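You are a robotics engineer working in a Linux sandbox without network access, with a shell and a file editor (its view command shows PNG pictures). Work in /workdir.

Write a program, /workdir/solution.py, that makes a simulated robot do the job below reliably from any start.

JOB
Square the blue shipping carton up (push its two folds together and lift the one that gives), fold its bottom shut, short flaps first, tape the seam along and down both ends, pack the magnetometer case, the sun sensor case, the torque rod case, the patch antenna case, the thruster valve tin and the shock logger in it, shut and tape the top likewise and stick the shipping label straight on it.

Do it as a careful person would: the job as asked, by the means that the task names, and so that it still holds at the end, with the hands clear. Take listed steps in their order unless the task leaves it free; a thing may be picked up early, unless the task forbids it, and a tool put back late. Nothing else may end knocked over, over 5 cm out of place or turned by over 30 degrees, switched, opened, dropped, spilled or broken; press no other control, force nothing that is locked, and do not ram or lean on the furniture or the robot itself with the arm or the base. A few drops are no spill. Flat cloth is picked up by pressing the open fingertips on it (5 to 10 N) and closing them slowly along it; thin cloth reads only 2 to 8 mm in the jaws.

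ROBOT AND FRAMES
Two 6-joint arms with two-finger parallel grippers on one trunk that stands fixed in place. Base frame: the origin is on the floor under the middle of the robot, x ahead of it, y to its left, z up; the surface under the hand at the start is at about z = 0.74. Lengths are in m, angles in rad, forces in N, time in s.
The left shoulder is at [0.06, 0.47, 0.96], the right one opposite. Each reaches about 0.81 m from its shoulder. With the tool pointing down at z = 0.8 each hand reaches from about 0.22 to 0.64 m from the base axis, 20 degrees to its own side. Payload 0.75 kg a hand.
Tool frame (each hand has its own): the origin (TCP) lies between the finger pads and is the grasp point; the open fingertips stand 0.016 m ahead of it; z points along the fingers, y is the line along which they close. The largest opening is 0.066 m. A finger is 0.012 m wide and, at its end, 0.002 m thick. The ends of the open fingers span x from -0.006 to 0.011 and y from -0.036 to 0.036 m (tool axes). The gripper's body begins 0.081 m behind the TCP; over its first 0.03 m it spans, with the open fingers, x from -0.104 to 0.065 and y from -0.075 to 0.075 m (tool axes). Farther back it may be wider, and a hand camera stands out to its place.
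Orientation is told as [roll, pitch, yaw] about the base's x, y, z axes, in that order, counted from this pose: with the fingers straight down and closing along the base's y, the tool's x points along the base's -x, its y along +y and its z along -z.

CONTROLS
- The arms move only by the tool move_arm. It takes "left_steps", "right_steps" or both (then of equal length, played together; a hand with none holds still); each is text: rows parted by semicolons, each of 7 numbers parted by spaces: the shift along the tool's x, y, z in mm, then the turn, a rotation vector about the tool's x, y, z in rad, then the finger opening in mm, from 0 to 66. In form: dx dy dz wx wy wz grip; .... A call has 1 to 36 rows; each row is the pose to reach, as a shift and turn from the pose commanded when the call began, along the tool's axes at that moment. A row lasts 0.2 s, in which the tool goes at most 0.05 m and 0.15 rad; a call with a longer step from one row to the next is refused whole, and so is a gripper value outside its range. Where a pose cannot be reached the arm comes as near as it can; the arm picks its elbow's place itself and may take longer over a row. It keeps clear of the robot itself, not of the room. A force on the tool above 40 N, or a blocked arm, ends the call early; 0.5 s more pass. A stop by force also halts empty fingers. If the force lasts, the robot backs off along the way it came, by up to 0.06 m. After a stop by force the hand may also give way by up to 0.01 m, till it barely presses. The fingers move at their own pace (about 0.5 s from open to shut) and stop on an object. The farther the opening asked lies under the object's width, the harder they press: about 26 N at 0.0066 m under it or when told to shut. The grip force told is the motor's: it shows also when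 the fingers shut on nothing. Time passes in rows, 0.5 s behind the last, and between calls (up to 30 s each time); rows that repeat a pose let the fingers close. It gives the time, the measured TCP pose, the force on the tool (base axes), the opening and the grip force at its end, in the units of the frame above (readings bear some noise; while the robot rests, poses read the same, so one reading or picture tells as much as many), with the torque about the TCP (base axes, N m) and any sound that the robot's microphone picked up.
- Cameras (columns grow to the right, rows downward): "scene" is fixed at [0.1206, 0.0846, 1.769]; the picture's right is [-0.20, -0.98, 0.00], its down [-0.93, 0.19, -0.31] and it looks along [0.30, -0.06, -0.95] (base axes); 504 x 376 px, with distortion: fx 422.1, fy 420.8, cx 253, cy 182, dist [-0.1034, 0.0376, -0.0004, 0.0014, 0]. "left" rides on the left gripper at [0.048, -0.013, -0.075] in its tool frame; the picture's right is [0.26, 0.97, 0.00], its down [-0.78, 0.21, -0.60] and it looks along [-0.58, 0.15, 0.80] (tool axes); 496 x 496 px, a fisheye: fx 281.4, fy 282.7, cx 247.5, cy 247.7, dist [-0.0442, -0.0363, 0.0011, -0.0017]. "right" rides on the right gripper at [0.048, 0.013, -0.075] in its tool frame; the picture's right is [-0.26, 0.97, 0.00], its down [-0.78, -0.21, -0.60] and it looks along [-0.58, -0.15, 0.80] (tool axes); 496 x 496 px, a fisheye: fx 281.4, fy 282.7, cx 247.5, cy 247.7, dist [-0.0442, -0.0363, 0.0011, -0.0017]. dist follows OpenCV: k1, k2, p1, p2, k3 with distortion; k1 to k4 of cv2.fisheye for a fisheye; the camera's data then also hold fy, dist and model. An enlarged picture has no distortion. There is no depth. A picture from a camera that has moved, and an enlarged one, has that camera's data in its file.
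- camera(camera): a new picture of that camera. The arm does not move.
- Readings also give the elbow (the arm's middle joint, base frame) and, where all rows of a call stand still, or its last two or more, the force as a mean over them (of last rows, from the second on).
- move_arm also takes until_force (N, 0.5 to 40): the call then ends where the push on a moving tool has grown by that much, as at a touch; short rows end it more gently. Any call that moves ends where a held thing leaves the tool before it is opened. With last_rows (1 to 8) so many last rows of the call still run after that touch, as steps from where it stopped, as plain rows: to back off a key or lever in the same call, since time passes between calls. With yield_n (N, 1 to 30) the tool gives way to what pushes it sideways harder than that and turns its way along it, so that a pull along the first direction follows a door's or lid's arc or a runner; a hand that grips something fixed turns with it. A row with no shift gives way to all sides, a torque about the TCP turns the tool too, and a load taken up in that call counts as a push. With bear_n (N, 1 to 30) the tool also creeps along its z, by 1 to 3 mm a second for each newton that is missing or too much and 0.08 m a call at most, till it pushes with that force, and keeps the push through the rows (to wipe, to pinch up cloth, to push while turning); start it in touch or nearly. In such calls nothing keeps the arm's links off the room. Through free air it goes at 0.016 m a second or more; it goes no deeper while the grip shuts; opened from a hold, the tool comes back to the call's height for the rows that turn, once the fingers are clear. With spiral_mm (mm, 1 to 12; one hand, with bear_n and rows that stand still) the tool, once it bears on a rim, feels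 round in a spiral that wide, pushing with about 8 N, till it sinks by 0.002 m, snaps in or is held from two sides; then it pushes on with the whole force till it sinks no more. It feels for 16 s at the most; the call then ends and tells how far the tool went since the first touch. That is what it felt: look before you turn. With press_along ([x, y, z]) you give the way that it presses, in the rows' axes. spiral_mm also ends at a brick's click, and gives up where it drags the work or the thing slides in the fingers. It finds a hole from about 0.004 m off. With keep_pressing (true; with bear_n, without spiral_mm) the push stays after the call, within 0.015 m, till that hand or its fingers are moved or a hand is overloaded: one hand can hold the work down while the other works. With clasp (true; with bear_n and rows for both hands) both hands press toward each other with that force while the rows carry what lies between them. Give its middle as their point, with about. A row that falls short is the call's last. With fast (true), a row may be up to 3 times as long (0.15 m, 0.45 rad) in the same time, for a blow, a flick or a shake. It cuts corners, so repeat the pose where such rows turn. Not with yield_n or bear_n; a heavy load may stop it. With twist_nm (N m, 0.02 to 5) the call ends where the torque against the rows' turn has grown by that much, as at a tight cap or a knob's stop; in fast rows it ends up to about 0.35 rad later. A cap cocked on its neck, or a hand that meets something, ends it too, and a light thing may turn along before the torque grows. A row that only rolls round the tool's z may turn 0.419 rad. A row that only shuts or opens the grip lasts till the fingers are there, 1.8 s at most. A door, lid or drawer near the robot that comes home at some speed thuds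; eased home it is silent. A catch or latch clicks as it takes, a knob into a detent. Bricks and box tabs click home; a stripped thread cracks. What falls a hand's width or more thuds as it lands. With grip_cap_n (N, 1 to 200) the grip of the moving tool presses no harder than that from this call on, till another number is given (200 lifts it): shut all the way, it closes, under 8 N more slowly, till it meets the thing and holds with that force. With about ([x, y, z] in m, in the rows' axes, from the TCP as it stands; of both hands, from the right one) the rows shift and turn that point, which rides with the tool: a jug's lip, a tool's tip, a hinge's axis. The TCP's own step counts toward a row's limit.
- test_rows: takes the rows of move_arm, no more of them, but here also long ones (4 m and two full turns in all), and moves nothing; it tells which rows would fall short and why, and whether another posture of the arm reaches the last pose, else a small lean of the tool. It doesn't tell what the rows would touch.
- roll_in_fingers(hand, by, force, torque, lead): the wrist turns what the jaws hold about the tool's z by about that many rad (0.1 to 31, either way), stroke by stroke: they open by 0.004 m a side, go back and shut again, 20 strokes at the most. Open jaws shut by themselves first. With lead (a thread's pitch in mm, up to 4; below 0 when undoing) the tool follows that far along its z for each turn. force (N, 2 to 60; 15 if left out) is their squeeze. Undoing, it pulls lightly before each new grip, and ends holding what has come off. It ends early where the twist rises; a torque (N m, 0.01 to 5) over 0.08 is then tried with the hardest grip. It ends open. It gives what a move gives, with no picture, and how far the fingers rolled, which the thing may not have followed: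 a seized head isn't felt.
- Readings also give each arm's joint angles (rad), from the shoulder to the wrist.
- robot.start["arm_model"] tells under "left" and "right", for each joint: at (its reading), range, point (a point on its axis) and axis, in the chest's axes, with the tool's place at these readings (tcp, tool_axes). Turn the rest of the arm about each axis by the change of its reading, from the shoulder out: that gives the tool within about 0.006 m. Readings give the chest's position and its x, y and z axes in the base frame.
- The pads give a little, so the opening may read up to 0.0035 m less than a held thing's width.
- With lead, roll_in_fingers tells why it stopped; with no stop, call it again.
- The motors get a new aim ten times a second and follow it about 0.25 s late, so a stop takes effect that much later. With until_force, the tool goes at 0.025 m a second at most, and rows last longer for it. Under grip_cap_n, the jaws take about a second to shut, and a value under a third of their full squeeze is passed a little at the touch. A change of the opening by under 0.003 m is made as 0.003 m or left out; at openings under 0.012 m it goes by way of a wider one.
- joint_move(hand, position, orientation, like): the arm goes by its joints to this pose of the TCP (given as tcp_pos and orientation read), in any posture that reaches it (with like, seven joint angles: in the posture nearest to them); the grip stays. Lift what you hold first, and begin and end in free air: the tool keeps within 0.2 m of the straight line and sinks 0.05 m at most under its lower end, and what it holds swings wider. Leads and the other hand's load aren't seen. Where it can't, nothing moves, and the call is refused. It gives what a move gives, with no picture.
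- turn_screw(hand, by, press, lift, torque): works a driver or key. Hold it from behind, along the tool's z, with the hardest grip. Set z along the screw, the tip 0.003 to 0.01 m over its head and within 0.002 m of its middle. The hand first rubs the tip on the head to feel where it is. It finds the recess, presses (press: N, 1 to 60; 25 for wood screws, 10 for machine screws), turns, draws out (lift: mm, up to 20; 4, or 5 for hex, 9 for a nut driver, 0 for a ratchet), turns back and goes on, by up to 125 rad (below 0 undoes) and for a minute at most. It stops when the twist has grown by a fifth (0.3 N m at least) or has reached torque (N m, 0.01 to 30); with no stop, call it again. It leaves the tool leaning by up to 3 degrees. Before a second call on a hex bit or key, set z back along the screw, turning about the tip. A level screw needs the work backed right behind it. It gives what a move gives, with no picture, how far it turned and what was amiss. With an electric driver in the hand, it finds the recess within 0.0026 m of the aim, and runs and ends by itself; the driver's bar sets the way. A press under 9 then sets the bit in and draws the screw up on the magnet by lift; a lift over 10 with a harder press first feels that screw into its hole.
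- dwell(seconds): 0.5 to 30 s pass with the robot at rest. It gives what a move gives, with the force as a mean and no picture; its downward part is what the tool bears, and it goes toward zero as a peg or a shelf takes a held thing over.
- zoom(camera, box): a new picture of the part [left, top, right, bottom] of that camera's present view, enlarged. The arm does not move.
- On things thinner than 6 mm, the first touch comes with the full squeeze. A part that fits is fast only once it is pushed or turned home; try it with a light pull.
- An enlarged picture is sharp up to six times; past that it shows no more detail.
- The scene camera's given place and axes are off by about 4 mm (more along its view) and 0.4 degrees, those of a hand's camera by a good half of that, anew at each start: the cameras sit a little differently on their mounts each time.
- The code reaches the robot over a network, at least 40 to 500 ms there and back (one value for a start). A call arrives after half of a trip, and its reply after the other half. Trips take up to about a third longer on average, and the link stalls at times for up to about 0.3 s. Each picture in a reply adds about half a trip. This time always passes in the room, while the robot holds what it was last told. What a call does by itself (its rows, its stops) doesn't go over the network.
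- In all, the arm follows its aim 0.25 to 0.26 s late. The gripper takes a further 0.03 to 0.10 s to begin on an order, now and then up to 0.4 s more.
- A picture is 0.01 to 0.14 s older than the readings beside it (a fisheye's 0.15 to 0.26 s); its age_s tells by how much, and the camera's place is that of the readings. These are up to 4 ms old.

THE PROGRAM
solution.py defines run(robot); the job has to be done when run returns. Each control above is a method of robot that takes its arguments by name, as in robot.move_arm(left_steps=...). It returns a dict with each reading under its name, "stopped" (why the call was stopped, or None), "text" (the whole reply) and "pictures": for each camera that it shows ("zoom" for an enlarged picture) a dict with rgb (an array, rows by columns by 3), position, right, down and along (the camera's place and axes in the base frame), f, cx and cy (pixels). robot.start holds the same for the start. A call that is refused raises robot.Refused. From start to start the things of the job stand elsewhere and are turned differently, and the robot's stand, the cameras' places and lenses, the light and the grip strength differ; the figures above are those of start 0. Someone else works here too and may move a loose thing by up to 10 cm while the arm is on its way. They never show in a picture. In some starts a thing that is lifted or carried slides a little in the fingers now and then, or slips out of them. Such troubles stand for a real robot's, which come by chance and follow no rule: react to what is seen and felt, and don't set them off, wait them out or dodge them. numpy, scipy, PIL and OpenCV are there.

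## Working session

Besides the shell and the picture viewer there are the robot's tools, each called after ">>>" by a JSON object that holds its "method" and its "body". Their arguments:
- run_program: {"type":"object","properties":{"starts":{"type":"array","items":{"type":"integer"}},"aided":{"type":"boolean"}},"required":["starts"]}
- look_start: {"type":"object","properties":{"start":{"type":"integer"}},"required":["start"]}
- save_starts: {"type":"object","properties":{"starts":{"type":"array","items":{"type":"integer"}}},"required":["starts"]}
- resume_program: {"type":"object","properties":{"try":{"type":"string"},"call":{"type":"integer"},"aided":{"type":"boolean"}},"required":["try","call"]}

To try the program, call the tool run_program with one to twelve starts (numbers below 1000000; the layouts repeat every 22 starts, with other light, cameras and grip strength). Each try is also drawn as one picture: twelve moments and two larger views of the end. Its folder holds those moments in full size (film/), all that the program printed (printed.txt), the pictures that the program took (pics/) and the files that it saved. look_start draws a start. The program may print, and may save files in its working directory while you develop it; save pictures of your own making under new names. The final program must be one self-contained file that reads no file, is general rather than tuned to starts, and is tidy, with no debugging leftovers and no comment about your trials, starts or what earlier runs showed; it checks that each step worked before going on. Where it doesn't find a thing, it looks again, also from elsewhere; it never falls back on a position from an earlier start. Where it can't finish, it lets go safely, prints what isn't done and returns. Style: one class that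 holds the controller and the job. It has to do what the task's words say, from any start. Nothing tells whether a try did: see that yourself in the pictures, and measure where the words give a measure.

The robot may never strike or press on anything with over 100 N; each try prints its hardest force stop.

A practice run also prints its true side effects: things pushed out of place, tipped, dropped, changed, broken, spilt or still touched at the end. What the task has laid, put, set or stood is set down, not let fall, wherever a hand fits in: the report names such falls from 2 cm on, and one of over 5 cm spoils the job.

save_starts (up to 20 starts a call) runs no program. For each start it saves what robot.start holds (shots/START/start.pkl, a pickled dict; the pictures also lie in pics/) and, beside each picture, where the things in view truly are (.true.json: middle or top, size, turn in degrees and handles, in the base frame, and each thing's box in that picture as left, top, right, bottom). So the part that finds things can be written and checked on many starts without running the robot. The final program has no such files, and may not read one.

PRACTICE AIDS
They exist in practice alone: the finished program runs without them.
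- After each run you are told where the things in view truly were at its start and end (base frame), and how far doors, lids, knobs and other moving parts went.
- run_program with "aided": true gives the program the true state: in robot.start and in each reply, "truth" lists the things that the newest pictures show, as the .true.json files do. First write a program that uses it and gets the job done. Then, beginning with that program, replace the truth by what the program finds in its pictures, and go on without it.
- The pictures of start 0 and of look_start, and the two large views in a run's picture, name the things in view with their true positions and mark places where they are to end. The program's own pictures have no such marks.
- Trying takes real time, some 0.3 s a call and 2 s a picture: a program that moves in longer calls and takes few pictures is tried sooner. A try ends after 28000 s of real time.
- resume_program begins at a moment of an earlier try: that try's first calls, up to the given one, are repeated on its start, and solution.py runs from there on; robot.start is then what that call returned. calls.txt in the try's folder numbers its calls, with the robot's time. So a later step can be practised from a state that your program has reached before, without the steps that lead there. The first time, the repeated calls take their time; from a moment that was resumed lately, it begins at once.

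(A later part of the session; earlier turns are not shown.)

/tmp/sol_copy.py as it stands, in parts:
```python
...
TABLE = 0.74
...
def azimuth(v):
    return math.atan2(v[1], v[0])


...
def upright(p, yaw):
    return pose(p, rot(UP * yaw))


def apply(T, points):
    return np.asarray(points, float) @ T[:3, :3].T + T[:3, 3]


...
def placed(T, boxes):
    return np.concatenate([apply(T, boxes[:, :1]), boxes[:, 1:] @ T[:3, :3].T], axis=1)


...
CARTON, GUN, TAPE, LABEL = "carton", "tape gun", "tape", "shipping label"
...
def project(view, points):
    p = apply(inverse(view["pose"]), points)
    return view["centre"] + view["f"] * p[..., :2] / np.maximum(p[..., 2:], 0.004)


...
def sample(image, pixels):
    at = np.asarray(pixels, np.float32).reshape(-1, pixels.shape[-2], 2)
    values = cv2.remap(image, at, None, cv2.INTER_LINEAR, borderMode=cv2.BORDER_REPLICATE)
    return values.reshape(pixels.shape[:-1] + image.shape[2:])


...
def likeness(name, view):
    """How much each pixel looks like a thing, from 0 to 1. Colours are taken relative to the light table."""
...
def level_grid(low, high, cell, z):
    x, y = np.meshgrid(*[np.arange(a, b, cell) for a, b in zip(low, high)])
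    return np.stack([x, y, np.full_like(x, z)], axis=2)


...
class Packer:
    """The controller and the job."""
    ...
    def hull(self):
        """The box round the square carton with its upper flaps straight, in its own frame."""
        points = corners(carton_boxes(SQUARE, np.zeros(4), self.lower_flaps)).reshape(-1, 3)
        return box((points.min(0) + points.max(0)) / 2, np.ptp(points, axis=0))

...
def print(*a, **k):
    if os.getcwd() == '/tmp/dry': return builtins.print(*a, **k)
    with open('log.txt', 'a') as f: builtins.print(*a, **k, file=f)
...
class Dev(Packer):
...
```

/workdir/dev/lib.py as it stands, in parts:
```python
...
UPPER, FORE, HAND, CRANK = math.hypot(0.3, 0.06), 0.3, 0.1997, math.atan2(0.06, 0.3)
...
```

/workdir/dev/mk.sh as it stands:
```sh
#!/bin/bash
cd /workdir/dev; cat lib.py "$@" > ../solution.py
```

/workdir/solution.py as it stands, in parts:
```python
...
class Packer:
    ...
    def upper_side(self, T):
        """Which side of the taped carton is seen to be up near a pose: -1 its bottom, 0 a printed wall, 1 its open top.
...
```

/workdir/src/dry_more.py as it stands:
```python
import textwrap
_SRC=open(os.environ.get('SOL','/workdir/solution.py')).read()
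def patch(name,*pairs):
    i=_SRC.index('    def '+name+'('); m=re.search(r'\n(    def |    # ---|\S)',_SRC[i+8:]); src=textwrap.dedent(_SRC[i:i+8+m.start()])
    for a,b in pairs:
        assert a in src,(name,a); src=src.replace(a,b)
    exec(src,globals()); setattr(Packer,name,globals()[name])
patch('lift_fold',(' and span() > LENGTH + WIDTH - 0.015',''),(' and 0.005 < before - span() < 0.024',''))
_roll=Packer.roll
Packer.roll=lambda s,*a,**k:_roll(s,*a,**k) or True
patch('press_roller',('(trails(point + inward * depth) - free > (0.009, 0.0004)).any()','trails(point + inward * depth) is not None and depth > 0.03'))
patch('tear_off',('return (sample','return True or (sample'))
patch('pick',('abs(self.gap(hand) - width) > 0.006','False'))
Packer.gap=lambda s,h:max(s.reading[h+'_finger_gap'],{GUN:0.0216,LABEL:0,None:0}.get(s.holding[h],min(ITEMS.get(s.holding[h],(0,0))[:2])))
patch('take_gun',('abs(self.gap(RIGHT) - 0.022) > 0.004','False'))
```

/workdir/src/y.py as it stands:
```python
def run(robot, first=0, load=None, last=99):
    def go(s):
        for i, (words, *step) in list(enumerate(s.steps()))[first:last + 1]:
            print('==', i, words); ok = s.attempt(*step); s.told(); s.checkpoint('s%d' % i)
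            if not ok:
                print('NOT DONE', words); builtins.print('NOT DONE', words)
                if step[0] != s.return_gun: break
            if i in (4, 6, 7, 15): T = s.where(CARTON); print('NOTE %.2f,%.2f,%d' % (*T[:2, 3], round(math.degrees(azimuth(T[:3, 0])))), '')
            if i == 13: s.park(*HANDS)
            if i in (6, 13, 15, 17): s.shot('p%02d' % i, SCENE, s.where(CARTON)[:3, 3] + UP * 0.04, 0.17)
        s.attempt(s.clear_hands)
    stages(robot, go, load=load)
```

```bash
cd /workdir/src; cat 70_pack.py
```

```text
    # ------------------------------------------------------------ packing

    def item_grasps(self, name, pitches):
        """Ways (hand pose in the thing's frame, width, pitch) to take a thing from the table by two of its sides."""
        T = self.where(name)
        edges = [e for e in self.boxes(name)[:, 1:].reshape(-1, 3) if abs(e[2]) < 0.002 and 0.009 < math.hypot(*e) < 0.029]
        for roll, pitch, edge, sign in itertools.product((0, 12, -12), pitches, edges, (1, -1)):
            tip = (*T[:2, 3], TABLE + 0.006 + 0.00011 * abs(pitch) + 0.0005 * abs(roll))
            yield inverse(T) @ facing(tip, -UP, y=edge * sign) @ rolled(roll) @ pitched(pitch), 2 * math.hypot(*edge), pitch

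    def best_grasp(self, name, then=lambda hand, grasp: 1):
        """The easiest (ease, hand, grasp, joint angles over it); then(hand, grasp) tells how easy it is to go on with it."""
        T, best = self.where(name), (0,)

        def path(grasp):
            H = T @ grasp[0]
            return {hand: [backed(H, 0.085), H, shifted(backed(H, 0.03), UP * 0.03)]}

        for hand, pitch in itertools.product(sorted(HANDS, key=lambda hand: math.dist(SHOULDER[hand], T[:3, 3])), PITCHES):
            grasps = list(self.item_grasps(name, [pitch]))
            try:
                grasp, q = self.easiest("take the " + name, grasps, path, name, "table", least=1.2 * best[0], most=0.7,
                                        opening=grasps[0][1] + 0.018)
            except Failed:
                continue
            ease = min(self.ease, then(hand, grasp))
            if ease > 1.2 * best[0]:
                best = ease, hand, grasp, q[hand]
        return best

    def glide(self, hand, path, speed, slack=0.008):
        """Lead a hand along a path. Tells whether nothing holds it back at the end."""
        return self.move({hand: path}, speed, rest=1) and np.linalg.norm(self.lag(hand)) < slack

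    def pick(self, name, *then):
        """Take a thing up from the table. Gives the hand that holds it, and the grasp."""
        chosen = []

        def plan():
            ease, *chosen[:] = self.best_grasp(name, *then)
            if not ease:
                raise Failed(f"there is no room to take the {name}")
            self.park(OTHER[chosen[0]])
            return {chosen[0]: (chosen[2], chosen[1][1] + 0.018)}

        self.approach(name, plan)
        hand, (hold, width, _), _ = chosen
        H = self.where(name) @ hold
        if not (self.glide(hand, [backed(H, 0.035), backed(H, 0.012)], 0.07) and self.glide(hand, H, 0.03)):
            raise Failed(f"the fingers don't get round the {name}")
        self.set_grip({hand: 0})
        if abs(self.gap(hand) - width) > 0.006:
            raise Failed(f"the {name} isn't between the fingers")
        self.hold(hand, name, hold)
        self.move({hand: [shifted(H, UP * 0.012), shifted(backed(H, 0.03), UP * 0.03)]}, 0.05)
        return chosen[:2]

    def put(self, hand, name, path, q):
        """Take what a hand holds down a path, set it on what it meets in the last stretch, and go back the same way."""
        self.travel(hand, q)
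        if not self.glide(hand, path[1:-1], 0.07, 0.012):
            raise Failed(f"something is in the way of the {name}")
        for t in (0.35, 0.7, 1):
            if not self.glide(hand, blend(path[-2], path[-1], t), 0.03):
                break
        T = self.at(hand) @ inverse(self.holds[name])
        self.let_go(hand, self.gap(hand) + 0.013)
        self.move({hand: path[-2::-1]}, 0.07)
        return T

    def draw_nearer(self, name):
        """Draw a thing toward a shoulder, with the fingertips pressed on its top, if there is room for that."""
        T, boxes, others = self.where(name), self.boxes(name), self.surroundings(name, "table")
        top, balls = vec(*T[:2, 3], corners(boxes)[..., 2].max()), balls_round(boxes)

        def shift(hand, turn):
            return rot(UP * rad(turn)) @ unit((SHOULDER[hand] - top) * (1, 1, 0)) * 0.09

        def path(choice):
            hand, turn, tilt, swivel = choice
            by = shift(hand, turn)
            H = pointing(top - unit(by) * min(ITEMS[name][:2]) / 4, -unit(shift(hand, swivel)), tilt, x=-UP)
            return {hand: [shifted(backed(H, 0.04), UP * 0.04), shifted(H, UP * 0.008), H, shifted(H, by),
                           shifted(H, by + UP * 0.05)]}

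        choices = [(hand, turn, tilt, swivel) for turn in (0, 25, -25, 50, -50) for hand in HANDS
                   if min(clearance(balls + (*shift(hand, turn) * t, 0), others) for t in (0.3, 0.6, 1)) > 0.003
                   for tilt in (30, 40, 50) for swivel in (0, 25, -25)]
        try:
            choice, q = self.easiest("", choices, path, name, opening=0.016, least=0.2, most=0.6)
        except Failed:
            return
        hand = choice[0]
        _, over, first, last, away = path(choice)[hand]
        self.park(OTHER[hand])
        self.travel(hand, q[hand], 0.016)
        self.move({hand: over}, 0.06)
        self.move({hand: [self.pressing(hand, H, -UP * 6) for H in (first, last)] + [away]}, 0.03)
        self.expect(name, shifted(T, shift(*choice[:2])))
        self.park(hand)
        self.check_place(name)

    def set_aside(self, name, ease):
        """Move a thing to where it is out of the way and easy to reach, if ease() is low and that can be done."""
        for _ in range(2):
            if ease() < 0.3 and self.best_grasp(name)[0] < 0.3:
                self.draw_nearer(name)
        if ease() < 0.3 and self.best_grasp(name)[0]:
            self.put_aside(self.pick(name)[0])

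    def put_aside(self, hand):
        """Set what a hand holds down on a free place that is easy to reach."""
        name = self.holding[hand]
        T, hold = self.taken_from[name], self.holds[name]
        taken = np.vstack([self.surroundings("table", "platform"), self.work_space()])

        def path(choice):
            place, turn = choice
            H = turned(T @ hold, UP * turn, T[:3, 3])
            H = shifted(H, place - T[:3, 3] - UP * 0.001)
            return {hand: [shifted(backed(H, 0.03), UP * 0.04), shifted(H, UP * 0.02), H]}

        places = [p for p in level_grid((self.edge + 0.07, -0.6), (0.6, 0.6), 0.025, T[2, 3]).reshape(-1, 3)
                  if 0.3 < math.dist(p[:2], SHOULDER[hand][:2]) < 0.53]
        places.sort(key=lambda p: math.dist(p, T[:3, 3]) - 8 * min(clearance(vec(*p, 0)[None], taken), 0.085))
        lying = azimuth((T @ hold)[:3, 0])
        choices = [(p, azimuth(SHOULDER[hand] - p) - lying + rad(turn)) for p in places[:12] for turn in (0, 60, -60)]
        choice, q = self.easiest("set down the " + name, choices, path, "table", most=0.6)
        self.expect(name, resting_on(self.put(hand, name, path(choice)[hand], q[hand]), T))
        self.park(hand)
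        self.check_place(name)

    def work_space(self):
        """Where the carton is going to stand, with a margin."""
        return placed(self.spots(ACROSS)[0], box((0, -0.02, 0), (LENGTH + 0.07, WIDTH + 0.11, 0.4)))

    def make_room(self):
        """Clear the carton's place, and bring in what would be hard to reach once it stands there."""
        def ease():
            self.fixtures["standing carton"] = placed(self.spots(ACROSS)[0], box((0, 0, 0), (LENGTH + 0.04, WIDTH + 0.04, 0.2)))
            ease = self.best_grasp(name)[0]
            del self.fixtures["standing carton"]
            return ease * (clearance(balls_round(self.boxes(name)), self.work_space()) > 0)

        self.look_round()
        for name in ITEMS:
            self.set_aside(name, ease)

    def slot_search(self, hand, name, grasp, T):
        """Ways for a held thing into its slot.

        The gripper's rail is nearly as wide as the carton. So the hand leans to the slot, and keeps each end of the
        rail away from its flap while that end passes the rim.
        """
        (x, y), (hold, width, own) = SLOTS[name], grasp
        ends = carton_boxes(SQUARE, np.zeros(4), SQUARE)[[3, 4, 9, 10]]
        body = np.vstack([finger_balls(width + 0.013), PALM])

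        def path(choice):
            sign, pitch, lean = choice
            roll = math.degrees(math.asin(y / (0.112 * math.cos(rad(pitch)))))
            R = rolled(roll) @ facing((0, 0, 0), -UP, y=(0, sign, 0)) @ pitched(pitch)
            thing = corners(placed(R @ inverse(hold), SHAPES[name])).reshape(-1, 3)
            low = shifted(R, vec(x, y, FLOOR - thing[:, 2].min()) - thing.mean(0) * (1, 1, 0))
            to_rim = HINGE[0] + FLAP - np.sort(apply(low, RAIL)[:, 2].reshape(2, 2, 2).min(axis=(0, 2)))
            first, second = [shifted(low, (0, aside * np.sign(y), up))
                             for aside, up in zip((0.005, -0.008), to_rim + (-0.005, 0.008))]
            high = turned(first, (0, rad(lean) * (1 if hand == LEFT else -1), 0), first[:3, 3])
            high = shifted(high, (-0.3 * x, 0, 0.215 - to_rim[0]))
            return [high, blend(high, first, 0.5), first, second, shifted(low, UP * 0.04), low]

        def margin(choice):
            return min(clearance(np.c_[apply(H, body[:, :3]), body[:, 3]], ends) for H in path(choice))

        pitches = [own + more for more in (0, 6, -6, 12, -12, 18, -18, 24, -24)
                   if -37 < own + more < 31 and ITEMS[name][0] * abs(more) < 1.5]
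        choices = ((sign, pitch, lean) for least, most in ((0.011, 1), (0.004, 0.011)) for pitch in pitches
                   for lean in (0, 15, 30) for sign in (1, -1) if least < margin((sign, pitch, lean)) <= most)
        return choices, lambda choice: {hand: [T @ H for H in path(choice)]}, width

    def ease_of_packing(self, T, most=0.9):
        for name in filter(self.base.__contains__, ITEMS):
            hand = min(HANDS, key=lambda hand: math.dist(SHOULDER[hand], self.where(name)[:3, 3]))
            most = max(self.ease_of(self.slot_search(hand, name, next(self.item_grasps(name, [pitch])), T), most=most)
                       for pitch in (12, -24))
        return most

    def fell_in(self, name):
        """Tells whether a thing that slipped out of the hand went into the carton."""
        def over_carton(margin):
            return (np.abs(apply(inverse(self.where(CARTON)), self.where(name)[:3, 3])[:2]) < vec(LENGTH, WIDTH) / 2 + margin).all()

        likely = over_carton(0.05)
        try:
            self.check_place(name)
        except Failed:
            if likely:
                return True
            raise
        return over_carton(0)

    def pack(self, name):
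        def ease(hand, grasp):
            return self.ease_of(self.slot_search(hand, name, grasp, self.where(CARTON)), most=0.7)

        if name in self.fallen and self.fell_in(name):
            del self.base[name]
            return
        self.check_place(name)
        if self.best_grasp(name, ease)[0] < 0.3:
            self.see_carton()
            if self.ease_of_packing(self.where(CARTON)) < 0.3:
                self.park(*HANDS)
                self.slide_open(ACROSS, self.ease_of_packing)
            self.set_aside(name, lambda: self.best_grasp(name, ease)[0])
        hand, grasp = self.pick(name, ease)
        self.see_carton()
        choices, path, _ = self.slot_search(hand, name, grasp, self.where(CARTON))
        choice, q = self.easiest("pack the " + name, choices, path, CARTON, most=0.7, laden=False)
        self.put(hand, name, path(choice)[hand], q[hand])
```

```bash
cd /workdir; grep -l "slipped out" runs/*/log.txt runs/*/printed.txt 2>/dev/null | grep -v "^runs/103" | while read f; do echo "$f: $(grep 'slipped out' $f | sort | uniq -c | tr '\n' ' ')"; done; ls runs | awk -F_ '{print $1}' | uniq -c | tail -n 25 | tr '\n' ';'; cat dev/sum.sh; cat src/dry.py | head -60; cat src/dryall.sh src/mk.sh
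```

```text
runs/096_start9/log.txt:       1 Mishap: the tape gun slipped out of the right hand. 
runs/100_start0/log.txt:       1 Mishap: the shock logger slipped out of the left hand.       1 Mishap: the tape gun slipped out of the right hand. 
runs/100_start3/log.txt:       1 Mishap: the sun sensor case slipped out of the left hand. 
runs/100_start6/log.txt:       1 Mishap: the magnetometer case slipped out of the left hand. 
runs/100_start9/log.txt:       1 Mishap: the patch antenna case slipped out of the left hand. 
      1 079;      1 080;      1 081;      1 082;      1 083;      1 084;      1 085;      1 086;      1 087;      1 088;      1 089;      1 090;      1 091;      1 092;      1 093;      1 094;      1 095;      2 096;      1 097;      1 098;      1 099;      8 100;      1 101;      8 102;      8 103;#!/bin/bash
# sum.sh RUN: mishaps, stops and thuds of each start
for d in /workdir/runs/$1_start*; do echo "--- $(basename $d) $(tail -1 $d/log.txt | cut -c1-22) $(grep -c . $d/calls.txt)"; awk '/^== [0-9]/{st=$2} /Mishap|STOP|SHORT|thud|NOT DONE|Error/{sub(/\| l .*/,""); print "  " st ": " substr($0,1,170)}' $d/log.txt; done
#!/usr/bin/env python3
# dry run of solution.py on an ideal robot that always sees what it expects: checks reach, clearance and row sizes
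import sys, pickle, json, os, numpy as np
st=int(sys.argv[1]); os.environ['DRY']=f'start{st}'; exec(open(os.environ.get('SOL','/workdir/solution.py')).read())
S0=pickle.load(open(f'/workdir/shots/{st}/start.pkl','rb')); TR={t['name']:t for t in json.load(open(f'/workdir/shots/{st}/pics/000_scene.true.json'))['things']}
class R:
    class Refused(Exception): pass
    def __init__(s): s.start=dict(S0); s.t=0
    def rep(s):
        r={k:v for k,v in s.start.items() if k!='pictures'}; r.update(stopped=None,time=s.t,text=''); p=s.p
        for h in HANDS:
            if h not in p.joints: continue
            T=backed(forward(h,p.joints[h]),TIP); r[h+'_tcp_pos']=list(T[:3,3]); r[h+'_orientation']=list(Rotation.from_matrix(T[:3,:3]@FINGERS_DOWN).as_euler('xyz')); r[h+'_joint angles']=list(np.insert(p.joints[h]*JOINT_SIGN[h],2,0)); r[h+'_finger_gap']=p.grip[h]
        return r
    def move_arm(s,**k): s.t+=0.2*max(len(v.split(';')) for n,v in k.items() if 'steps' in n)+0.7; return s.rep()
    def joint_move(s,**k): return s.rep()
    def dwell(s,seconds): s.t+=seconds; return s.rep()
    def zoom(s,camera,box):
        p=dict(s.start['pictures'][camera])
        if camera in HANDS: T=forward(camera,s.p.joints[camera])@s.p.mounts[camera]; p.update(position=T[:3,3],right=T[:3,0],down=T[:3,1],along=T[:3,2])
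        return dict(s.rep(),pictures={'zoom':p})
_init=Dev.__init__
def init(s,robot,*a): robot.p=s; _init(s,robot,*a)
Dev.__init__=init; Dev.fit=lambda s,n,v,r:(1,s.state.copy(),s.doubt.copy()); Dev.told=lambda s,t='':None
_send=Packer.send
def send(s,rows,**o):
    for h in rows:
        d=np.abs(np.diff([s.joints[h]]+[q for q,_ in rows[h]],axis=0)).max()
        if d>0.45: print('JUMP',h,d)
    return _send(s,rows,**o)
Packer.send=send
def survey(s):
    L=pickle.load(open('/workdir/dev/layouts.pkl','rb'))[st]; s.park(RIGHT,LEFT); x,y,a=L[CARTON]; u=-heading(rad(a)); s.forget(FOLDS,[.003]*5,(rad(2),0,0,0,0)); s.expect(CARTON,facing(vec(x,y,TABLE)-u*0.085,np.cross(UP,u),x=u))
    for n in (*ITEMS,GUN,LABEL): x,y,a=L[n]; s.expect(n,upright((x,y,TABLE+HEIGHTS[n]),rad(a+90*(n==LABEL))))
    s.fixtures['feeder']=placed(s.where(LABEL),FEEDER); s.edge=L['edge']; s.fixtures['board']=placed(upright((*L['foot'][:2],TABLE),L['foot'][2])@pose(R=rot((0,rad(20),0))),box((0.05,0,0.2),(0.1,0.52,0.4)))
Dev.survey=survey; Dev.calibrate=lambda s:None
if len(sys.argv)<3: Dev.show=lambda s,t='':None
if os.path.exists('/workdir/src/dry_more.py'): exec(open('/workdir/src/dry_more.py').read())
os.makedirs('/tmp/dry',exist_ok=True); os.chdir('/tmp/dry'); r=R(); run(r); print('dry end',st,r.t)
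#!/bin/bash
# dryall.sh [starts]: last lines of dry runs
for s in ${@:-0 1 2 3 4 5 6 7 8 9 10 11 12 13 14 15 16 17 18 19}; do echo $s; done | OMP_NUM_THREADS=1 OPENBLAS_NUM_THREADS=1 xargs -P2 -I{} sh -c '/workdir/src/dry.py {} > /tmp/dry/out{}.txt 2>&1'
for s in ${@:-0 1 2 3 4 5 6 7 8 9 10 11 12 13 14 15 16 17 18 19}; do echo "$s: $(grep '^==' /tmp/dry/out$s.txt | tail -1) $(grep -h 'Mishap\|Failed\|Error\|JUMP\|^NOTE' /tmp/dry/out$s.txt | head -${N:-3} | tr '\n' ' ') $(tail -1 /tmp/dry/out$s.txt | cut -c1-16)"; done
#!/bin/bash
cd /workdir/src; cat [0-8][0-9]_*.py dev.py tr.py "$@" > ../solution.py
```

```bash
cd /workdir/src; cat 10_sight.py
```

```text
# ---------------------------------------------------------------- pictures
# A view is an enlarged picture, which has no distortion: rgb, the camera's pose, its focal length and its centre.

def camera_pose(picture):
    return pose(picture["position"], np.column_stack([picture[axis] for axis in ("right", "down", "along")]))


def project(view, points):
    p = apply(inverse(view["pose"]), points)
    return view["centre"] + view["f"] * p[..., :2] / np.maximum(p[..., 2:], 0.004)


def on_level(view, pixels, z):
    rays = np.c_[(np.reshape(pixels, (-1, 2)) - view["centre"]) / view["f"], np.ones(np.size(pixels) // 2)]
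    rays, eye = rays @ view["pose"][:3, :3].T, view["pose"][:3, 3]
    return eye + rays * (z - eye[2]) / rays[:, 2:]


def lens_pixels(lens, p):
    """Where points, given in a camera's own axes, lie in its plain picture."""
    off = np.linalg.norm(p[:, :2], axis=1, keepdims=True) + 1e-9
    r = np.minimum(np.arctan2(off, p[:, 2:]), 1.1)
    if lens.get("model") != "fisheye":
        r = np.tan(r)
    k1, k2 = lens.get("dist", (0, 0))[:2]
    return vec(lens["cx"], lens["cy"]) + lens["f"] * p[:, :2] / off * r * (1 + k1 * r ** 2 + k2 * r ** 4)


def sample(image, pixels):
    at = np.asarray(pixels, np.float32).reshape(-1, pixels.shape[-2], 2)
    values = cv2.remap(image, at, None, cv2.INTER_LINEAR, borderMode=cv2.BORDER_REPLICATE)
    return values.reshape(pixels.shape[:-1] + image.shape[2:])


def filled(shape, outlines):
    mask = np.zeros(shape, np.uint8)
    for outline in np.clip(outlines, -8000, 8000):
        cv2.fillConvexPoly(mask, cv2.convexHull(np.round(outline * 8).astype(np.int32)), 255, shift=3)
    return mask


def silhouette(view, boxes):
    points = corners(boxes)
    ahead = (apply(inverse(view["pose"]), points)[..., 2] > 0.01).sum(1) >= 4
    return filled(view["rgb"].shape[:2], project(view, points[ahead]))


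def rim(view, boxes, count=140):
    """Points on the outline of boxes: their edges, their shares along these, and the outward normals in the picture."""
    mask = silhouette(view, boxes)
    contours = cv2.findContours(mask, cv2.RETR_LIST, cv2.CHAIN_APPROX_NONE)[0]
    pixels = np.vstack([c[:, 0] for c in contours] + [np.zeros((2, 2))])
    pixels = pixels[::1 + len(pixels) // count]
    ends = corners(boxes)[:, EDGES].reshape(-1, 2, 3)
    a, b = project(view, ends).transpose(1, 0, 2)
    share = np.clip(((pixels[:, None] - a) * (b - a)).sum(2) / (((b - a) ** 2).sum(1) + 1e-9), 0, 1)
    miss = np.linalg.norm(a + share[..., None] * (b - a) - pixels[:, None], axis=2)
    edge = miss.argmin(1)
    share = share[np.arange(len(edge)), edge]
    normal = unit((b - a)[edge, ::-1] * (1, -1) + 1e-9)
    across = sample(mask, pixels[:, None] + normal[:, None] * vec(-5, -2.5, 2.5, 5)[:, None]) > 127
    good = (across[:, :2] != across[:, 2:][:, ::-1]).all(1) & (across[:, 0] == across[:, 1]) & (miss.min(1) < 1.5)
    near, far = np.maximum(apply(inverse(view["pose"]), ends[edge])[..., 2].T, 0.004)
    share = share * near / (share * near + (1 - share) * far)
    return edge[good], share[good, None], (normal * np.where(across[:, :1], 1, -1))[good]


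def rim_points(boxes, edge, share):
    ends = corners(boxes)[:, EDGES].reshape(-1, 2, 3)[edge]
    return ends[:, 0] * (1 - share) + ends[:, 1] * share


def find_edges(view, likeness, pixels, normals, reach):
    """How far along its normal each pixel is from where the likeness ends (or nan), and whether that place is in sight."""
    step = np.maximum(reach / 10, 1)
    t = np.arange(-14, 15)
    at = pixels[:, None] + normals[:, None] * (step[:, None] * t)[..., None]
    like, colour = sample(likeness, at), sample(view["rgb"].astype(np.float32), at)
    hidden = (sample(view["hidden"], at) > 0) | (at < 1).any(2) | (at > np.subtract(likeness.shape[::-1], 2)).any(2)
    k, rows = np.arange(4, len(t) - 4), np.arange(len(pixels))
    blind = hidden[:, k - 3] | hidden[:, k] | hidden[:, k + 3]
    drop = np.where(blind, 0, sum(like[:, k - j] - like[:, k + j] for j in (1, 2, 3)) / 3)
    best = (drop - 0.25 * np.abs(t[k]) * (step / reach)[:, None]).argmax(1)
    strip = colour[rows[:, None], k[best, None] + np.arange(-4, 5)]
    inner, outer = strip[:, :2].mean(1, keepdims=True), strip[:, -2:].mean(1, keepdims=True)
    cover = ((strip[:, 2:7] - outer) * (inner - outer)).sum(2) / (((inner - outer) ** 2).sum(2) + 1)
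    offset = (t[k[best]] - 2.5 + np.clip(cover, 0, 1).sum(1)) * step
    return np.where(drop[rows, best] > 0.4, offset, np.nan), ~blind[:, len(k) // 2]


HUES = {CARTON: (210, 25), GUN: (15, 30), TAPE: (30, 20), MAGNETOMETER: (137, 30), SUN_SENSOR: (48, 12), ROD: (260, 25), LOGGER: (23, 13)}


def likeness(name, view):
    """How much each pixel looks like a thing, from 0 to 1. Colours are taken relative to the light table."""
    image = cv2.GaussianBlur(view["rgb"].astype(np.float32), (0, 0), 0.7)
    plain = image[np.ptp(image, axis=2) < 0.25 * image.max(2)]
    if len(plain) > 1000:
        image = image * 160 / np.percentile(plain, 75, axis=0).astype(np.float32)
    hue, saturation, value = cv2.split(cv2.cvtColor(image / 160, cv2.COLOR_RGB2HSV))
    if name == TIN:
        return np.clip((0.75 - value) / 0.22, 0, 1) * np.clip((0.25 - saturation) / 0.1, 0, 1) * (value > 0.28)
    if name == LABEL:
        return np.clip((image.min(2) / 160 - 0.4) / 0.45, 0, 1)
    saturation *= value / (value + 0.08)
    vivid, dark = np.clip((saturation - 0.15) / 0.2, 0, 1), np.clip((0.55 - value) / 0.25, 0, 1)
    own = dark * (value < 0.3) * (1 - vivid)
    if name != ANTENNA:
        own = vivid * np.clip((HUES[name][1] - np.abs(wrap(hue - HUES[name][0], 360))) / 5, 0, 1)
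    if name in ITEMS:
        band = 2 + int(0.005 * view["f"] / (view["pose"][2, 3] - TABLE))
        return np.maximum(vivid, dark) * (cv2.dilate(cv2.blur(own, (2, 2)), None, iterations=band) > 0.3)
    return np.maximum(own, dark * (1 - vivid)) if name == GUN else own


def around(point, reach):
    return np.array([point[:2] - reach, point[:2] + reach])


def level_grid(low, high, cell, z):
    x, y = np.meshgrid(*[np.arange(a, b, cell) for a, b in zip(low, high)])
    return np.stack([x, y, np.full_like(x, z)], axis=2)


def likely_places(view, like, boxes, middle, area, turns):
    """The best few (score, x, y, turn) in an area at which the outline of boxes, turned about a middle, would match a view."""
    size = np.linalg.norm(corners(boxes) - middle, axis=2).max()
    cell = max(0.0015, size / 60)
    half = int(1.6 * size / cell) + 5
    grid = level_grid(area[0] - half * cell, area[1] + half * cell, cell, middle[2])
    pixels = project(view, grid)
    level = sample(like, pixels) * (sample(view["hidden"], pixels) == 0)
    ray = grid.mean((0, 1)) - view["pose"][:3, 3]
    scores = []
    for turn in turns:
        points = (corners(boxes) - middle) @ rot(UP * turn).T
        mask = filled((2 * half + 1,) * 2, (points - points[..., 2:] * ray / ray[2])[..., :2] / cell + half) // 255
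        inner, outer = mask - cv2.erode(mask, None, iterations=3), cv2.dilate(mask, None, iterations=4) - mask
        scores.append(cv2.filter2D(level, -1, inner / inner.sum() - outer / outer.sum())[half:-half, half:-half])
    best, places = np.max(scores, axis=0), []
    while len(places) < 3 and best.max() > 0.12:
        row, column = np.unravel_index(best.argmax(), best.shape)
        turn = turns[np.argmax([score[row, column] for score in scores])]
        places.append((best[row, column], *grid[row + half, column + half, :2], turn))
        cv2.circle(best, (int(column), int(row)), half // 2, 0, -1)
    return places


def table_edge(view):
    """The x of the table's near edge: the last place, going away from the robot, where the level grows much lighter."""
    grid = level_grid((0.12, -0.45), (0.4, 0.45), 0.002, TABLE)
    light = sample(view["rgb"].max(2).astype(np.float32), project(view, grid))
    rise = np.median(light[:, 5:] - light[:, :-5], axis=0) / np.median(light[:, -20:])
    return grid[0, 2 + np.flatnonzero(rise >= min(0.1, rise.max()))[-1], 0]


def board_foot(view, others):
    """The pose of the foot of the board with the instructions: the nearest long dark line behind the things."""
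    grid = level_grid((0.5, -0.55), (0.95, 0.55), 0.002, TABLE)
    pixels = project(view, grid)
    lines = cv2.morphologyEx(sample(view["rgb"].max(2), pixels), cv2.MORPH_BLACKHAT, np.ones((1, 7), np.uint8))
    lines = np.minimum(lines, 12) * (cv2.dilate(sample(silhouette(view, others), pixels), None, iterations=4) == 0)
    turns, scores = np.radians(np.arange(-30, 31)), []
    for turn in turns:
        line = filled((201, 201), [100 + np.outer((-95, 95), heading(turn + SQUARE)[:2])])
        scores.append(cv2.filter2D(lines.astype(np.float32), -1, line / line.sum(), borderType=cv2.BORDER_CONSTANT))
    turn, row, column = np.unravel_index(np.argmax(scores), np.shape(scores))
    column = np.flatnonzero(scores[turn][row] > 0.6 * np.max(scores))[0]
    return upright(grid[row, column], turns[turn])


# What is estimated on the way: each arm's zero points and the play in its joints, each camera's shift and turn on
# its mount, each thing's shift and turn from where it was taken to be, and the carton's shear and upper flaps.
SCENE, FOLDS = "scene", "folds"
SPREADS = {FOLDS: np.ones(5), ("mount", SCENE): vec(0.003, 0.003, 0.006, 0.005, 0.005, 0.005),
           **{("mount", hand): vec(0.0015, 0.0015, 0.0015, 0.003, 0.003, 0.003) for hand in HANDS},
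           **{("zero", hand): vec(0.015, 0.012, 0.012, 0.045, 0.04, 0.04) for hand in HANDS},
           **{("play", hand): vec(0.003, 0.003, 0.003, 0.005, 0.005, 0.005) for hand in HANDS},
           **{name: np.ones(6) for name in (CARTON, *SHAPES)}}
PART = {key: slice(end - len(spread), end)
        for (key, spread), end in zip(SPREADS.items(), np.cumsum([len(s) for s in SPREADS.values()]))}
EXACT = 1e-4
LYING, STANDING = [0.15] + [0.02] * 4, [0.04] + [0.15] * 4  # how unsure a guess at the shear and the flaps is
```

```bash
cd /workdir; for f in runs/096_start9/log.txt runs/100_start0/log.txt runs/100_start3/log.txt runs/100_start6/log.txt runs/100_start9/log.txt; do echo "=== $f"; grep -n -B5 -A4 "slipped out" $f | cut -c1-230 | grep -v easiest; done | head -90
```

```text
=== runs/096_start9/log.txt
185-  [219] fit carton scene 0.88 [ 0.355 -0.148  0.876] 135.0 [92. 90. 90. 90. 90.] 
186- truth ([0.294, -0.212, 0.876], -45.0, 90) lbf=91 fbf=90 lw=92 ltf=0 bbf=90 ftf=1 bw=88 btf=2 rbf=90 rtf=-0 rw=92
187-checkpoint s5 call 220
188-== 6 put the tape gun down
189-[221] t=565 STOP stopped in row 10 (right hand): the held thing left the tool; the commanded pose is now the measured | l [0.149 0.609 1.043] e[-1 -2  0] F[1 1 2] g40.0 | r [ 0.42  -0.426  1.052] e[-52  53 101] F[ 0  0 -1] g0.
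190:Mishap: the tape gun slipped out of the right hand.
193- truth ([0.294, -0.212, 0.876], -45.0, 90) lbf=91 fbf=90 lw=92 ltf=0 bbf=90 ftf=1 bw=88 btf=2 rbf=90 rtf=-0 rw=92
194-checkpoint s6 call 224
=== runs/100_start0/log.txt
396-  [407] fit shock left 1.00 [0.328 0.212 0.75 ] 43.6  [ 0.4  0.3 -0.1 -1.   1.6  0.3]
397-[408] t=1044 mv | l [0.327 0.213 0.757] e[-1  1 -1] F[ 2 -1  2] g54.3 | r [ 0.15  -0.61   1.048] e[0 1 5] F[-1  0  0] g59.9
398-[409] t=1045 mv | l [0.326 0.213 0.745] e[-1  1 -1] F[0 0 2] g54.3 | r [ 0.15  -0.61   1.048] e[0 1 5] F[-1  0  0] g59.9
399-[411] t=1050 STOP stopped in row 6 (left hand): the held thing left the tool; the commanded pose is now the measured o | l [0.328 0.21  0.777] e[  1  -2 -29] F[0 0 1] g0.0/20 | r [ 0.15  -0.61   1.048] e[0 1 5] F[1 0 0] g59.9
400:Mishap: the shock logger slipped out of the left hand.
401-[414] t=1054 mv | l [0.329 0.209 0.849] e[ 0 -1  1] F[ 0  1 -3] g40.0 | r [ 0.15  -0.61   1.048] e[0 1 5] F[-1  0  0] g59.9
402-  [417] fit shock scene 0.97 [0.325 0.216 0.75 ] 50.4  
403-  [418] fit shock scene 0.97 [0.325 0.216 0.75 ] 50.4  
--
448-  [480] fit tape right 0.81 [ 0.405 -0.407  0.769] 27.2  [-0.2  0.3 -0.5  1.2  1.7  2. ]
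449-[481] t=1234 mv | l [ 0.31  -0.061  0.847] e[ 15 -10  36] F[ 3  6 21] g65.5 | r [ 0.37  -0.441  0.759] e[-2  2 -1] F[2 0 2] g40.0
450-[484] t=1241 STOP stopped in row 16 (right hand): the held thing left the tool; the commanded pose is now the measured | l [ 0.31  -0.061  0.848] e[ 15 -11  38] F[-2 -1  7] g66.1 | r [ 0.385 -0.435  0.848] e[-33 -15 -45] F[0 0
451-[485] t=1242 mv | l [ 0.31  -0.062  0.849] e[ 15 -11  38] F[-2  0  6] g66.1 | r [ 0.385 -0.435  0.848] e[0 0 0] F[ 0  1 -1] g0.0/14
452:Mishap: the tape gun slipped out of the right hand.
453-[489] t=1253 mv | l [ 0.314 -0.058  0.96 ] e[10 -1 41] F[ 0  0 -3] g66.1 | r [ 0.452 -0.403  0.915] e[1 0 1] F[-4 -1  0] g40.0
455-[491] t=1263 mv | l [0.156 0.615 1.031] e[  5   4 -12] F[2 3 2] g66.1 | r [ 0.456 -0.401  0.987] e[0 0 0] F[ 1  0 -4] g40.0
456-  [493] fit carton scene 0.83 [ 0.345 -0.104  0.792] 147.4 [89. 90. 90. 90. 89.] 
=== runs/100_start3/log.txt
45-  [53] fit sun left 1.00 [0.37  0.186 0.753] 133.3  [ 0.8  0.7  0.4  0.4 -0.7 -0.4]
46-[54] t=101 mv | l [0.37  0.187 0.759] e[0 1 0] F[ 2 -1  2] g63.0 | r [ 0.149 -0.61   1.041] e[-1  1 -2] F[0 0 0] g65.9
47-[55] t=102 mv | l [0.369 0.188 0.745] e[-1  1 -1] F[0 0 2] g63.0 | r [ 0.149 -0.61   1.041] e[-1  1 -2] F[ 0 -1  1] g65.9
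48-[57] t=106 STOP stopped in row 7 (left hand): the held thing left the tool; the commanded pose is now the measured o | l [0.37  0.185 0.804] e[ 0 -1 -2] F[-2  1  0] g0.0/20 | r [ 0.149 -0.61   1.041] e[-2  1 -2] F[0 1 0] g65.9
49:Mishap: the sun sensor case slipped out of the left hand.
50-[60] t=110 mv | l [0.37  0.185 0.877] e[0 0 0] F[ 0  1 -4] g40.0 | r [ 0.149 -0.61   1.041] e[-1  1 -2] F[0 0 0] g65.9
51-  [62] fit magnetometer scene 0.63 [0.566 0.203 0.754] 84.4  
52-  [62] fit sun scene 0.93 [0.375 0.18  0.753] 132.4  
53-  [62] fit torque scene 0.56 [0.577 0.308 0.754] 88.3  
=== runs/100_start6/log.txt
366-  [348] fit magnetometer left 0.99 [0.491 0.453 0.754] 10.6  [ 2.3  0.4 -0.6 -7.   1.4 -1.3]
367-[349] t=918 mv | l [0.491 0.453 0.759] e[0 0 1] F[2 0 1] g65.9 | r [ 0.152 -0.612  1.044] e[ 1 -1  1] F[ 1 -1  0] g59.9
368-[350] t=920 mv | l [0.489 0.454 0.746] e[-1  1  0] F[1 0 1] g65.9 | r [ 0.152 -0.612  1.044] e[ 1 -1  1] F[ 2 -1  1] g59.9
369-[352] t=924 STOP stopped in row 7 (left hand): the held thing left the tool; the commanded pose is now the measured o | l [0.491 0.454 0.807] e[0 1 1] F[ 2 -2  0] g0.0/23 | r [ 0.151 -0.612  1.044] e[ 1 -1  1] F[0 1 1] g59.9
370:Mishap: the magnetometer case slipped out of the left hand.
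371-[355] t=928 mv | l [0.492 0.454 0.88 ] e[1 0 1] F[-1  0 -3] g40.0 | r [ 0.151 -0.612  1.044] e[ 1 -1  1] F[ 1 -1  0] g59.9
372-  [358] fit magnetometer scene 0.81 [0.494 0.447 0.754] 17.1  
373-  [359] fit magnetometer scene 0.82 [0.494 0.447 0.754] 17.1  
=== runs/100_start9/log.txt
401-[395] t=1046 mv | l [0.437 0.112 0.819] e[22 -9 51] F[-3  8 34] g54.0/32 | r [ 0.149 -0.608  1.044] e[-2  3  1] F[1 0 1] g61.9
402-Mishap: something is in the way of the patch antenna case.
403-[396] t=1049 mv | l [0.433 0.108 0.89 ] e[ 0 -1  0] F[ 0  1 -3] g54.0/34 | r [ 0.149 -0.608  1.044] e[-2  3  1] F[-1  1  1] g61.9
405-[398] t=1054 STOP stopped in row 1 (left hand): the held thing left the tool; the commanded pose is now the measured o | l [0.513 0.327 0.811] e[-1  2 60] F[2 0 2] g0.0/26 | r [ 0.149 -0.608  1.044] e[-2  3  1] F[ 0 -1  1] g61
406:Mishap: the patch antenna case slipped out of the left hand.
407-[401] t=1059 mv | l [0.515 0.327 0.885] e[1 0 1] F[-1  1 -3] g40.0 | r [ 0.149 -0.608  1.044] e[-2  3  1] F[ 0  0 -1] g61.9
408-  [404] fit patch scene 0.83 [0.512 0.329 0.751] 160.5  
409-  [405] fit patch scene 0.84 [0.512 0.329 0.751] 160.8  
```

```bash
cd /workdir; for s in 0 1 2 3 4 5 8 11; do echo "== $s $(grep PLAN runs/103_start$s/log.txt) $(grep -m1 'first truth' runs/103_start$s/log.txt | sed 's/.*gun/gun/') -> $(grep -m1 'cleared truth' runs/103_start$s/log.txt | sed 's/.*gun/gun/')  $(grep -c Mishap runs/103_start$s/log.txt) $(grep '^take\|^return' runs/103_start$s/log.txt | tr '\n' ' ')"; done; sed -n 452,480p runs/100_start0/log.txt | cut -c1-200
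```

```text
== 0 PLAN {'n': 0, 'which': 1, 'at': 5} gun [0.417, -0.404, 0.769] 27.0 0 -> gun [0.483, -0.601, 0.769] 64.0 0  1 take True return True 
== 1 PLAN {'n': 0, 'which': 1, 'at': 0} gun [0.443, -0.49, 0.769] 21.0 0 -> gun [0.5, -0.203, 0.799] 153.0 90  4 take True return False 
== 2 PLAN {'n': 0, 'which': 1, 'at': 2} gun [0.442, -0.338, 0.769] 5.0 0 -> gun [0.355, -0.388, 0.787] 14.0 90  4 take True return False 
== 3 PLAN {'n': 0, 'which': 0, 'at': 3} gun [0.488, -0.418, 0.769] 5.0 0 -> gun [0.382, -0.439, 0.973] 55.0 65  8 take False return False 
== 4 PLAN {'n': 0, 'which': 1, 'at': 1} gun [0.474, -0.369, 0.769] -8.0 0 -> gun [0.527, -0.466, 0.767] 158.0 176  4 take True return False 
== 5 PLAN {'n': 0, 'which': 1, 'at': 4} gun [0.456, -0.417, 0.769] -11.0 0 -> gun [0.579, -0.357, 0.767] -62.0 176  4 take True return False 
== 8 PLAN {'n': 0, 'which': 0, 'at': 5} gun [0.397, -0.44, 0.769] 23.0 0 -> gun [0.434, -0.535, 0.769] 75.0 0  1 take True return True 
== 11 PLAN {'n': 0, 'which': 1, 'at': 0} gun [0.485, -0.346, 0.769] 2.0 0 -> gun [0.462, -0.323, 0.767] 9.0 176  4 take True return False 
Mishap: the tape gun slipped out of the right hand.
[489] t=1253 mv | l [ 0.314 -0.058  0.96 ] e[10 -1 41] F[ 0  0 -3] g66.1 | r [ 0.452 -0.403  0.915] e[1 0 1] F[-4 -1  0] g40.0
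  easiest reach the tape gun T {'r': (0.57, [0.1, 0.1, 2.2, 0.0, 0.9, 2.8])}
[491] t=1263 mv | l [0.156 0.615 1.031] e[  5   4 -12] F[2 3 2] g66.1 | r [ 0.456 -0.401  0.987] e[0 0 0] F[ 1  0 -4] g40.0
  [493] fit carton scene 0.83 [ 0.345 -0.104  0.792] 147.4 [89. 90. 90. 90. 89.] 
  easiest fold the long flaps 25 {'l': (0.99, [-0.8, 0.4, 1.7, -1.0, 0.6, 0.4])}
  easiest fold the long flaps -15 {'r': (0.99, [0.7, -0.2, 2.5, 1.1, 0.5, 0.2])}
  [497] fit carton left 0.92 [ 0.346 -0.1    0.793] 147.1 [89. 90. 90. 88. 88.] [ 0.3  0.4  0.  -0.7  1.5  0.5]
  [499] fit carton right 0.42 [ 0.346 -0.101  0.792] 147.1 [89. 90. 90. 88. 88.] [-0.2  0.  -0.8  1.4  1.8  2. ]
[500] t=1285 mv | l [ 0.353 -0.055  0.876] e[15 -8 43] F[-4  6  2] g0.0/19 | r [ 0.302 -0.115  0.845] e[4 3 6] F[-2 -2  4] g0.0/21
[501] t=1288 mv | l [ 0.353 -0.056  0.875] e[16 -8 43] F[-2  4  1] g0.0/19 | r [ 0.384 -0.169  0.846] e[1 2 5] F[4 3 2] g0.0/21
[502] t=1292 mv | l [ 0.306 -0.061  0.852] e[15 -9 41] F[-1  6  1] g66.1 | r [ 0.384 -0.169  0.847] e[1 2 5] F[5 3 2] g0.0/21
[503] t=1294 mv | l [ 0.307 -0.061  0.852] e[ 16 -10  41] F[-1  4  1] g66.1 | r [ 0.361 -0.202  0.925] e[-1  0 -2] F[ 5  2 -2] g0.0/20
  [505] fit carton scene 0.46 [ 0.329 -0.107  0.792] 154.4 [90. 90. 90. 90. 90.] 
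  [506] fit carton scene 0.83 [ 0.42  -0.15   0.792] 154.3 [89. 90. 90. 90. 90.] 
  [505] fit carton scene 0.86 [ 0.42  -0.15   0.792] 154.3 [89. 90. 90. 90. 89.] 
  [508] fit tape scene 0.68 [ 0.398 -0.435  0.768] 29.1  
  easiest reach the tape gun T {'r': (0.84, [-0.0, 0.1, 2.2, -0.0, 0.9, 2.6])}
  [511] fit tape right 0.84 [ 0.398 -0.433  0.768] 28.9  [-0.3  0.4 -0.4  1.1  1.8  2. ]
[512] t=1312 mv | l [ 0.307 -0.063  0.852] e[ 15 -11  40] F[0 2 1] g66.1 | r [ 0.365 -0.47   0.759] e[-1  1  0] F[1 0 2] g40.0
[515] t=1321 mv | l [ 0.306 -0.063  0.851] e[ 15 -11  40] F[0 1 1] g66.1 | r [ 0.411 -0.446  0.891] e[-1  0 -2] F[-5  0 -3] g21.8/11
[517] t=1326 mv | l [ 0.306 -0.063  0.85 ] e[ 15 -11  39] F[0 1 1] g66.1 | r [ 0.445 -0.426  0.915] e[1 1 2] F[-6 -1  0] g21.8/25
[518] t=1327 mv | l [ 0.306 -0.063  0.85 ] e[ 15 -11  39] F[1 1 1] g66.1 | r [ 0.446 -0.426  0.944] e[2 1 1] F[ 0  0 -8] g21.6/26
  [520] fit tape right 0.77 [ 0.463 -0.398  0.912] 27.5  [-0.3  0.3 -0.3  1.2  1.9  2. ]
Mishap: there is no room to swing the tape gun.
[521] t=1332 mv | l [ 0.31  -0.06   0.961] e[10 -1 42] F[ 0 -1 -4] g66.1 | r [ 0.447 -0.427  0.946] e[3 1 3] F[ 2  0 -7] g21.6/25
  easiest reach the tape gun T {'r': (0.82, [-0.0, 0.1, 2.2, -0.0, 0.9, 2.6])}
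[523] t=1342 mv | l [0.155 0.616 1.032] e[  4   5 -11] F[2 2 3] g66.1 | r [ 0.452 -0.424  1.02 ] e[1 1 0] F[ 1  0 -8] g21.6/26
Mishap: there is no room to swing the tape gun.
```

```bash
cd /workdir/src; cat tr.py; cat >> dry_more.py <<'E'

Packer.upper_side=Dev.upper_side=lambda s,T: round(T[2,2])
E
cat >> dev.py <<'E'

def upper_side_dev(s, T):
    r = Packer.upper_side(s, T); view = s.views[-1]
    middle = upright((*placed(T, s.hull())[0, 0, :2], TABLE + 0.18), azimuth(T[:3, 0]))
    top = apply(middle, level_grid((-0.09, -0.066), (0.09, 0.066), 0.003, 0))
    print('  UPPER', r, 'expected', round(T[2, 2]), [round(float(sample(likeness(name, view), project(view, top)).mean()), 3) for name in (TAPE, LABEL)])
    return r
Dev.upper_side = upper_side_dev
E
./mk.sh y.py; cp ../solution.py /tmp/sol_copy.py; SOL=/tmp/sol_copy.py N=6 ./dryall.sh 0 3 7 10 13 16
```

```text
def traced(fn, p=(0.4, -0.05, 0.85), split=0):
    def go(s):
        s.quiet = 0; m = s.move
        def mv(paths, *a, **k):
            n = max(len(v) if isinstance(v, list) else 0 for v in paths.values())
            for i in range(0, n, split) if split and n > split else [None]:
                r = m(paths if i is None else {h: v[i:i + split] for h, v in paths.items()}, *a, **k)
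                s.shot(f'm{s.n:03d}' if getattr(s, 'pics', 0) else None, SCENE, p, 0.25); s.told('     ')
                if not r: break
            return r
        s.move = mv
        try: fn(s)
        finally: del s.move
    go.__name__ = getattr(fn, '__name__', 'go')
    return go
def q(s): s.quiet = 1
def pics(s): s.pics = 1
0: == 17 see that the label is straight NOTE 0.35,0.00,90  NOTE 0.35,-0.16,135  NOTE 0.35,0.00,90  NOTE 0.35,-0.10,145   dry end 0 1216.8
3: == 17 see that the label is straight NOTE 0.39,0.00,90  NOTE 0.39,-0.16,135  NOTE 0.39,0.04,105  NOTE 0.39,-0.13,135   dry end 3 1241.7
7: == 17 see that the label is straight NOTE 0.35,0.00,90  NOTE 0.32,-0.10,145  NOTE 0.42,0.04,90  NOTE 0.35,-0.10,145   dry end 7 1242.9
10: == 17 see that the label is straight NOTE 0.35,0.00,90  NOTE 0.35,-0.16,135  NOTE 0.35,0.00,90  NOTE 0.35,-0.10,145   dry end 10 1289.
13: == 17 see that the label is straight NOTE 0.35,0.00,90  NOTE 0.35,-0.16,135  NOTE 0.35,0.00,90  NOTE 0.35,-0.10,145   dry end 13 1330.
16: == 17 see that the label is straight NOTE 0.35,0.00,90  NOTE 0.35,-0.16,135  NOTE 0.35,0.04,90  NOTE 0.35,-0.10,145   dry end 16 1277.
```

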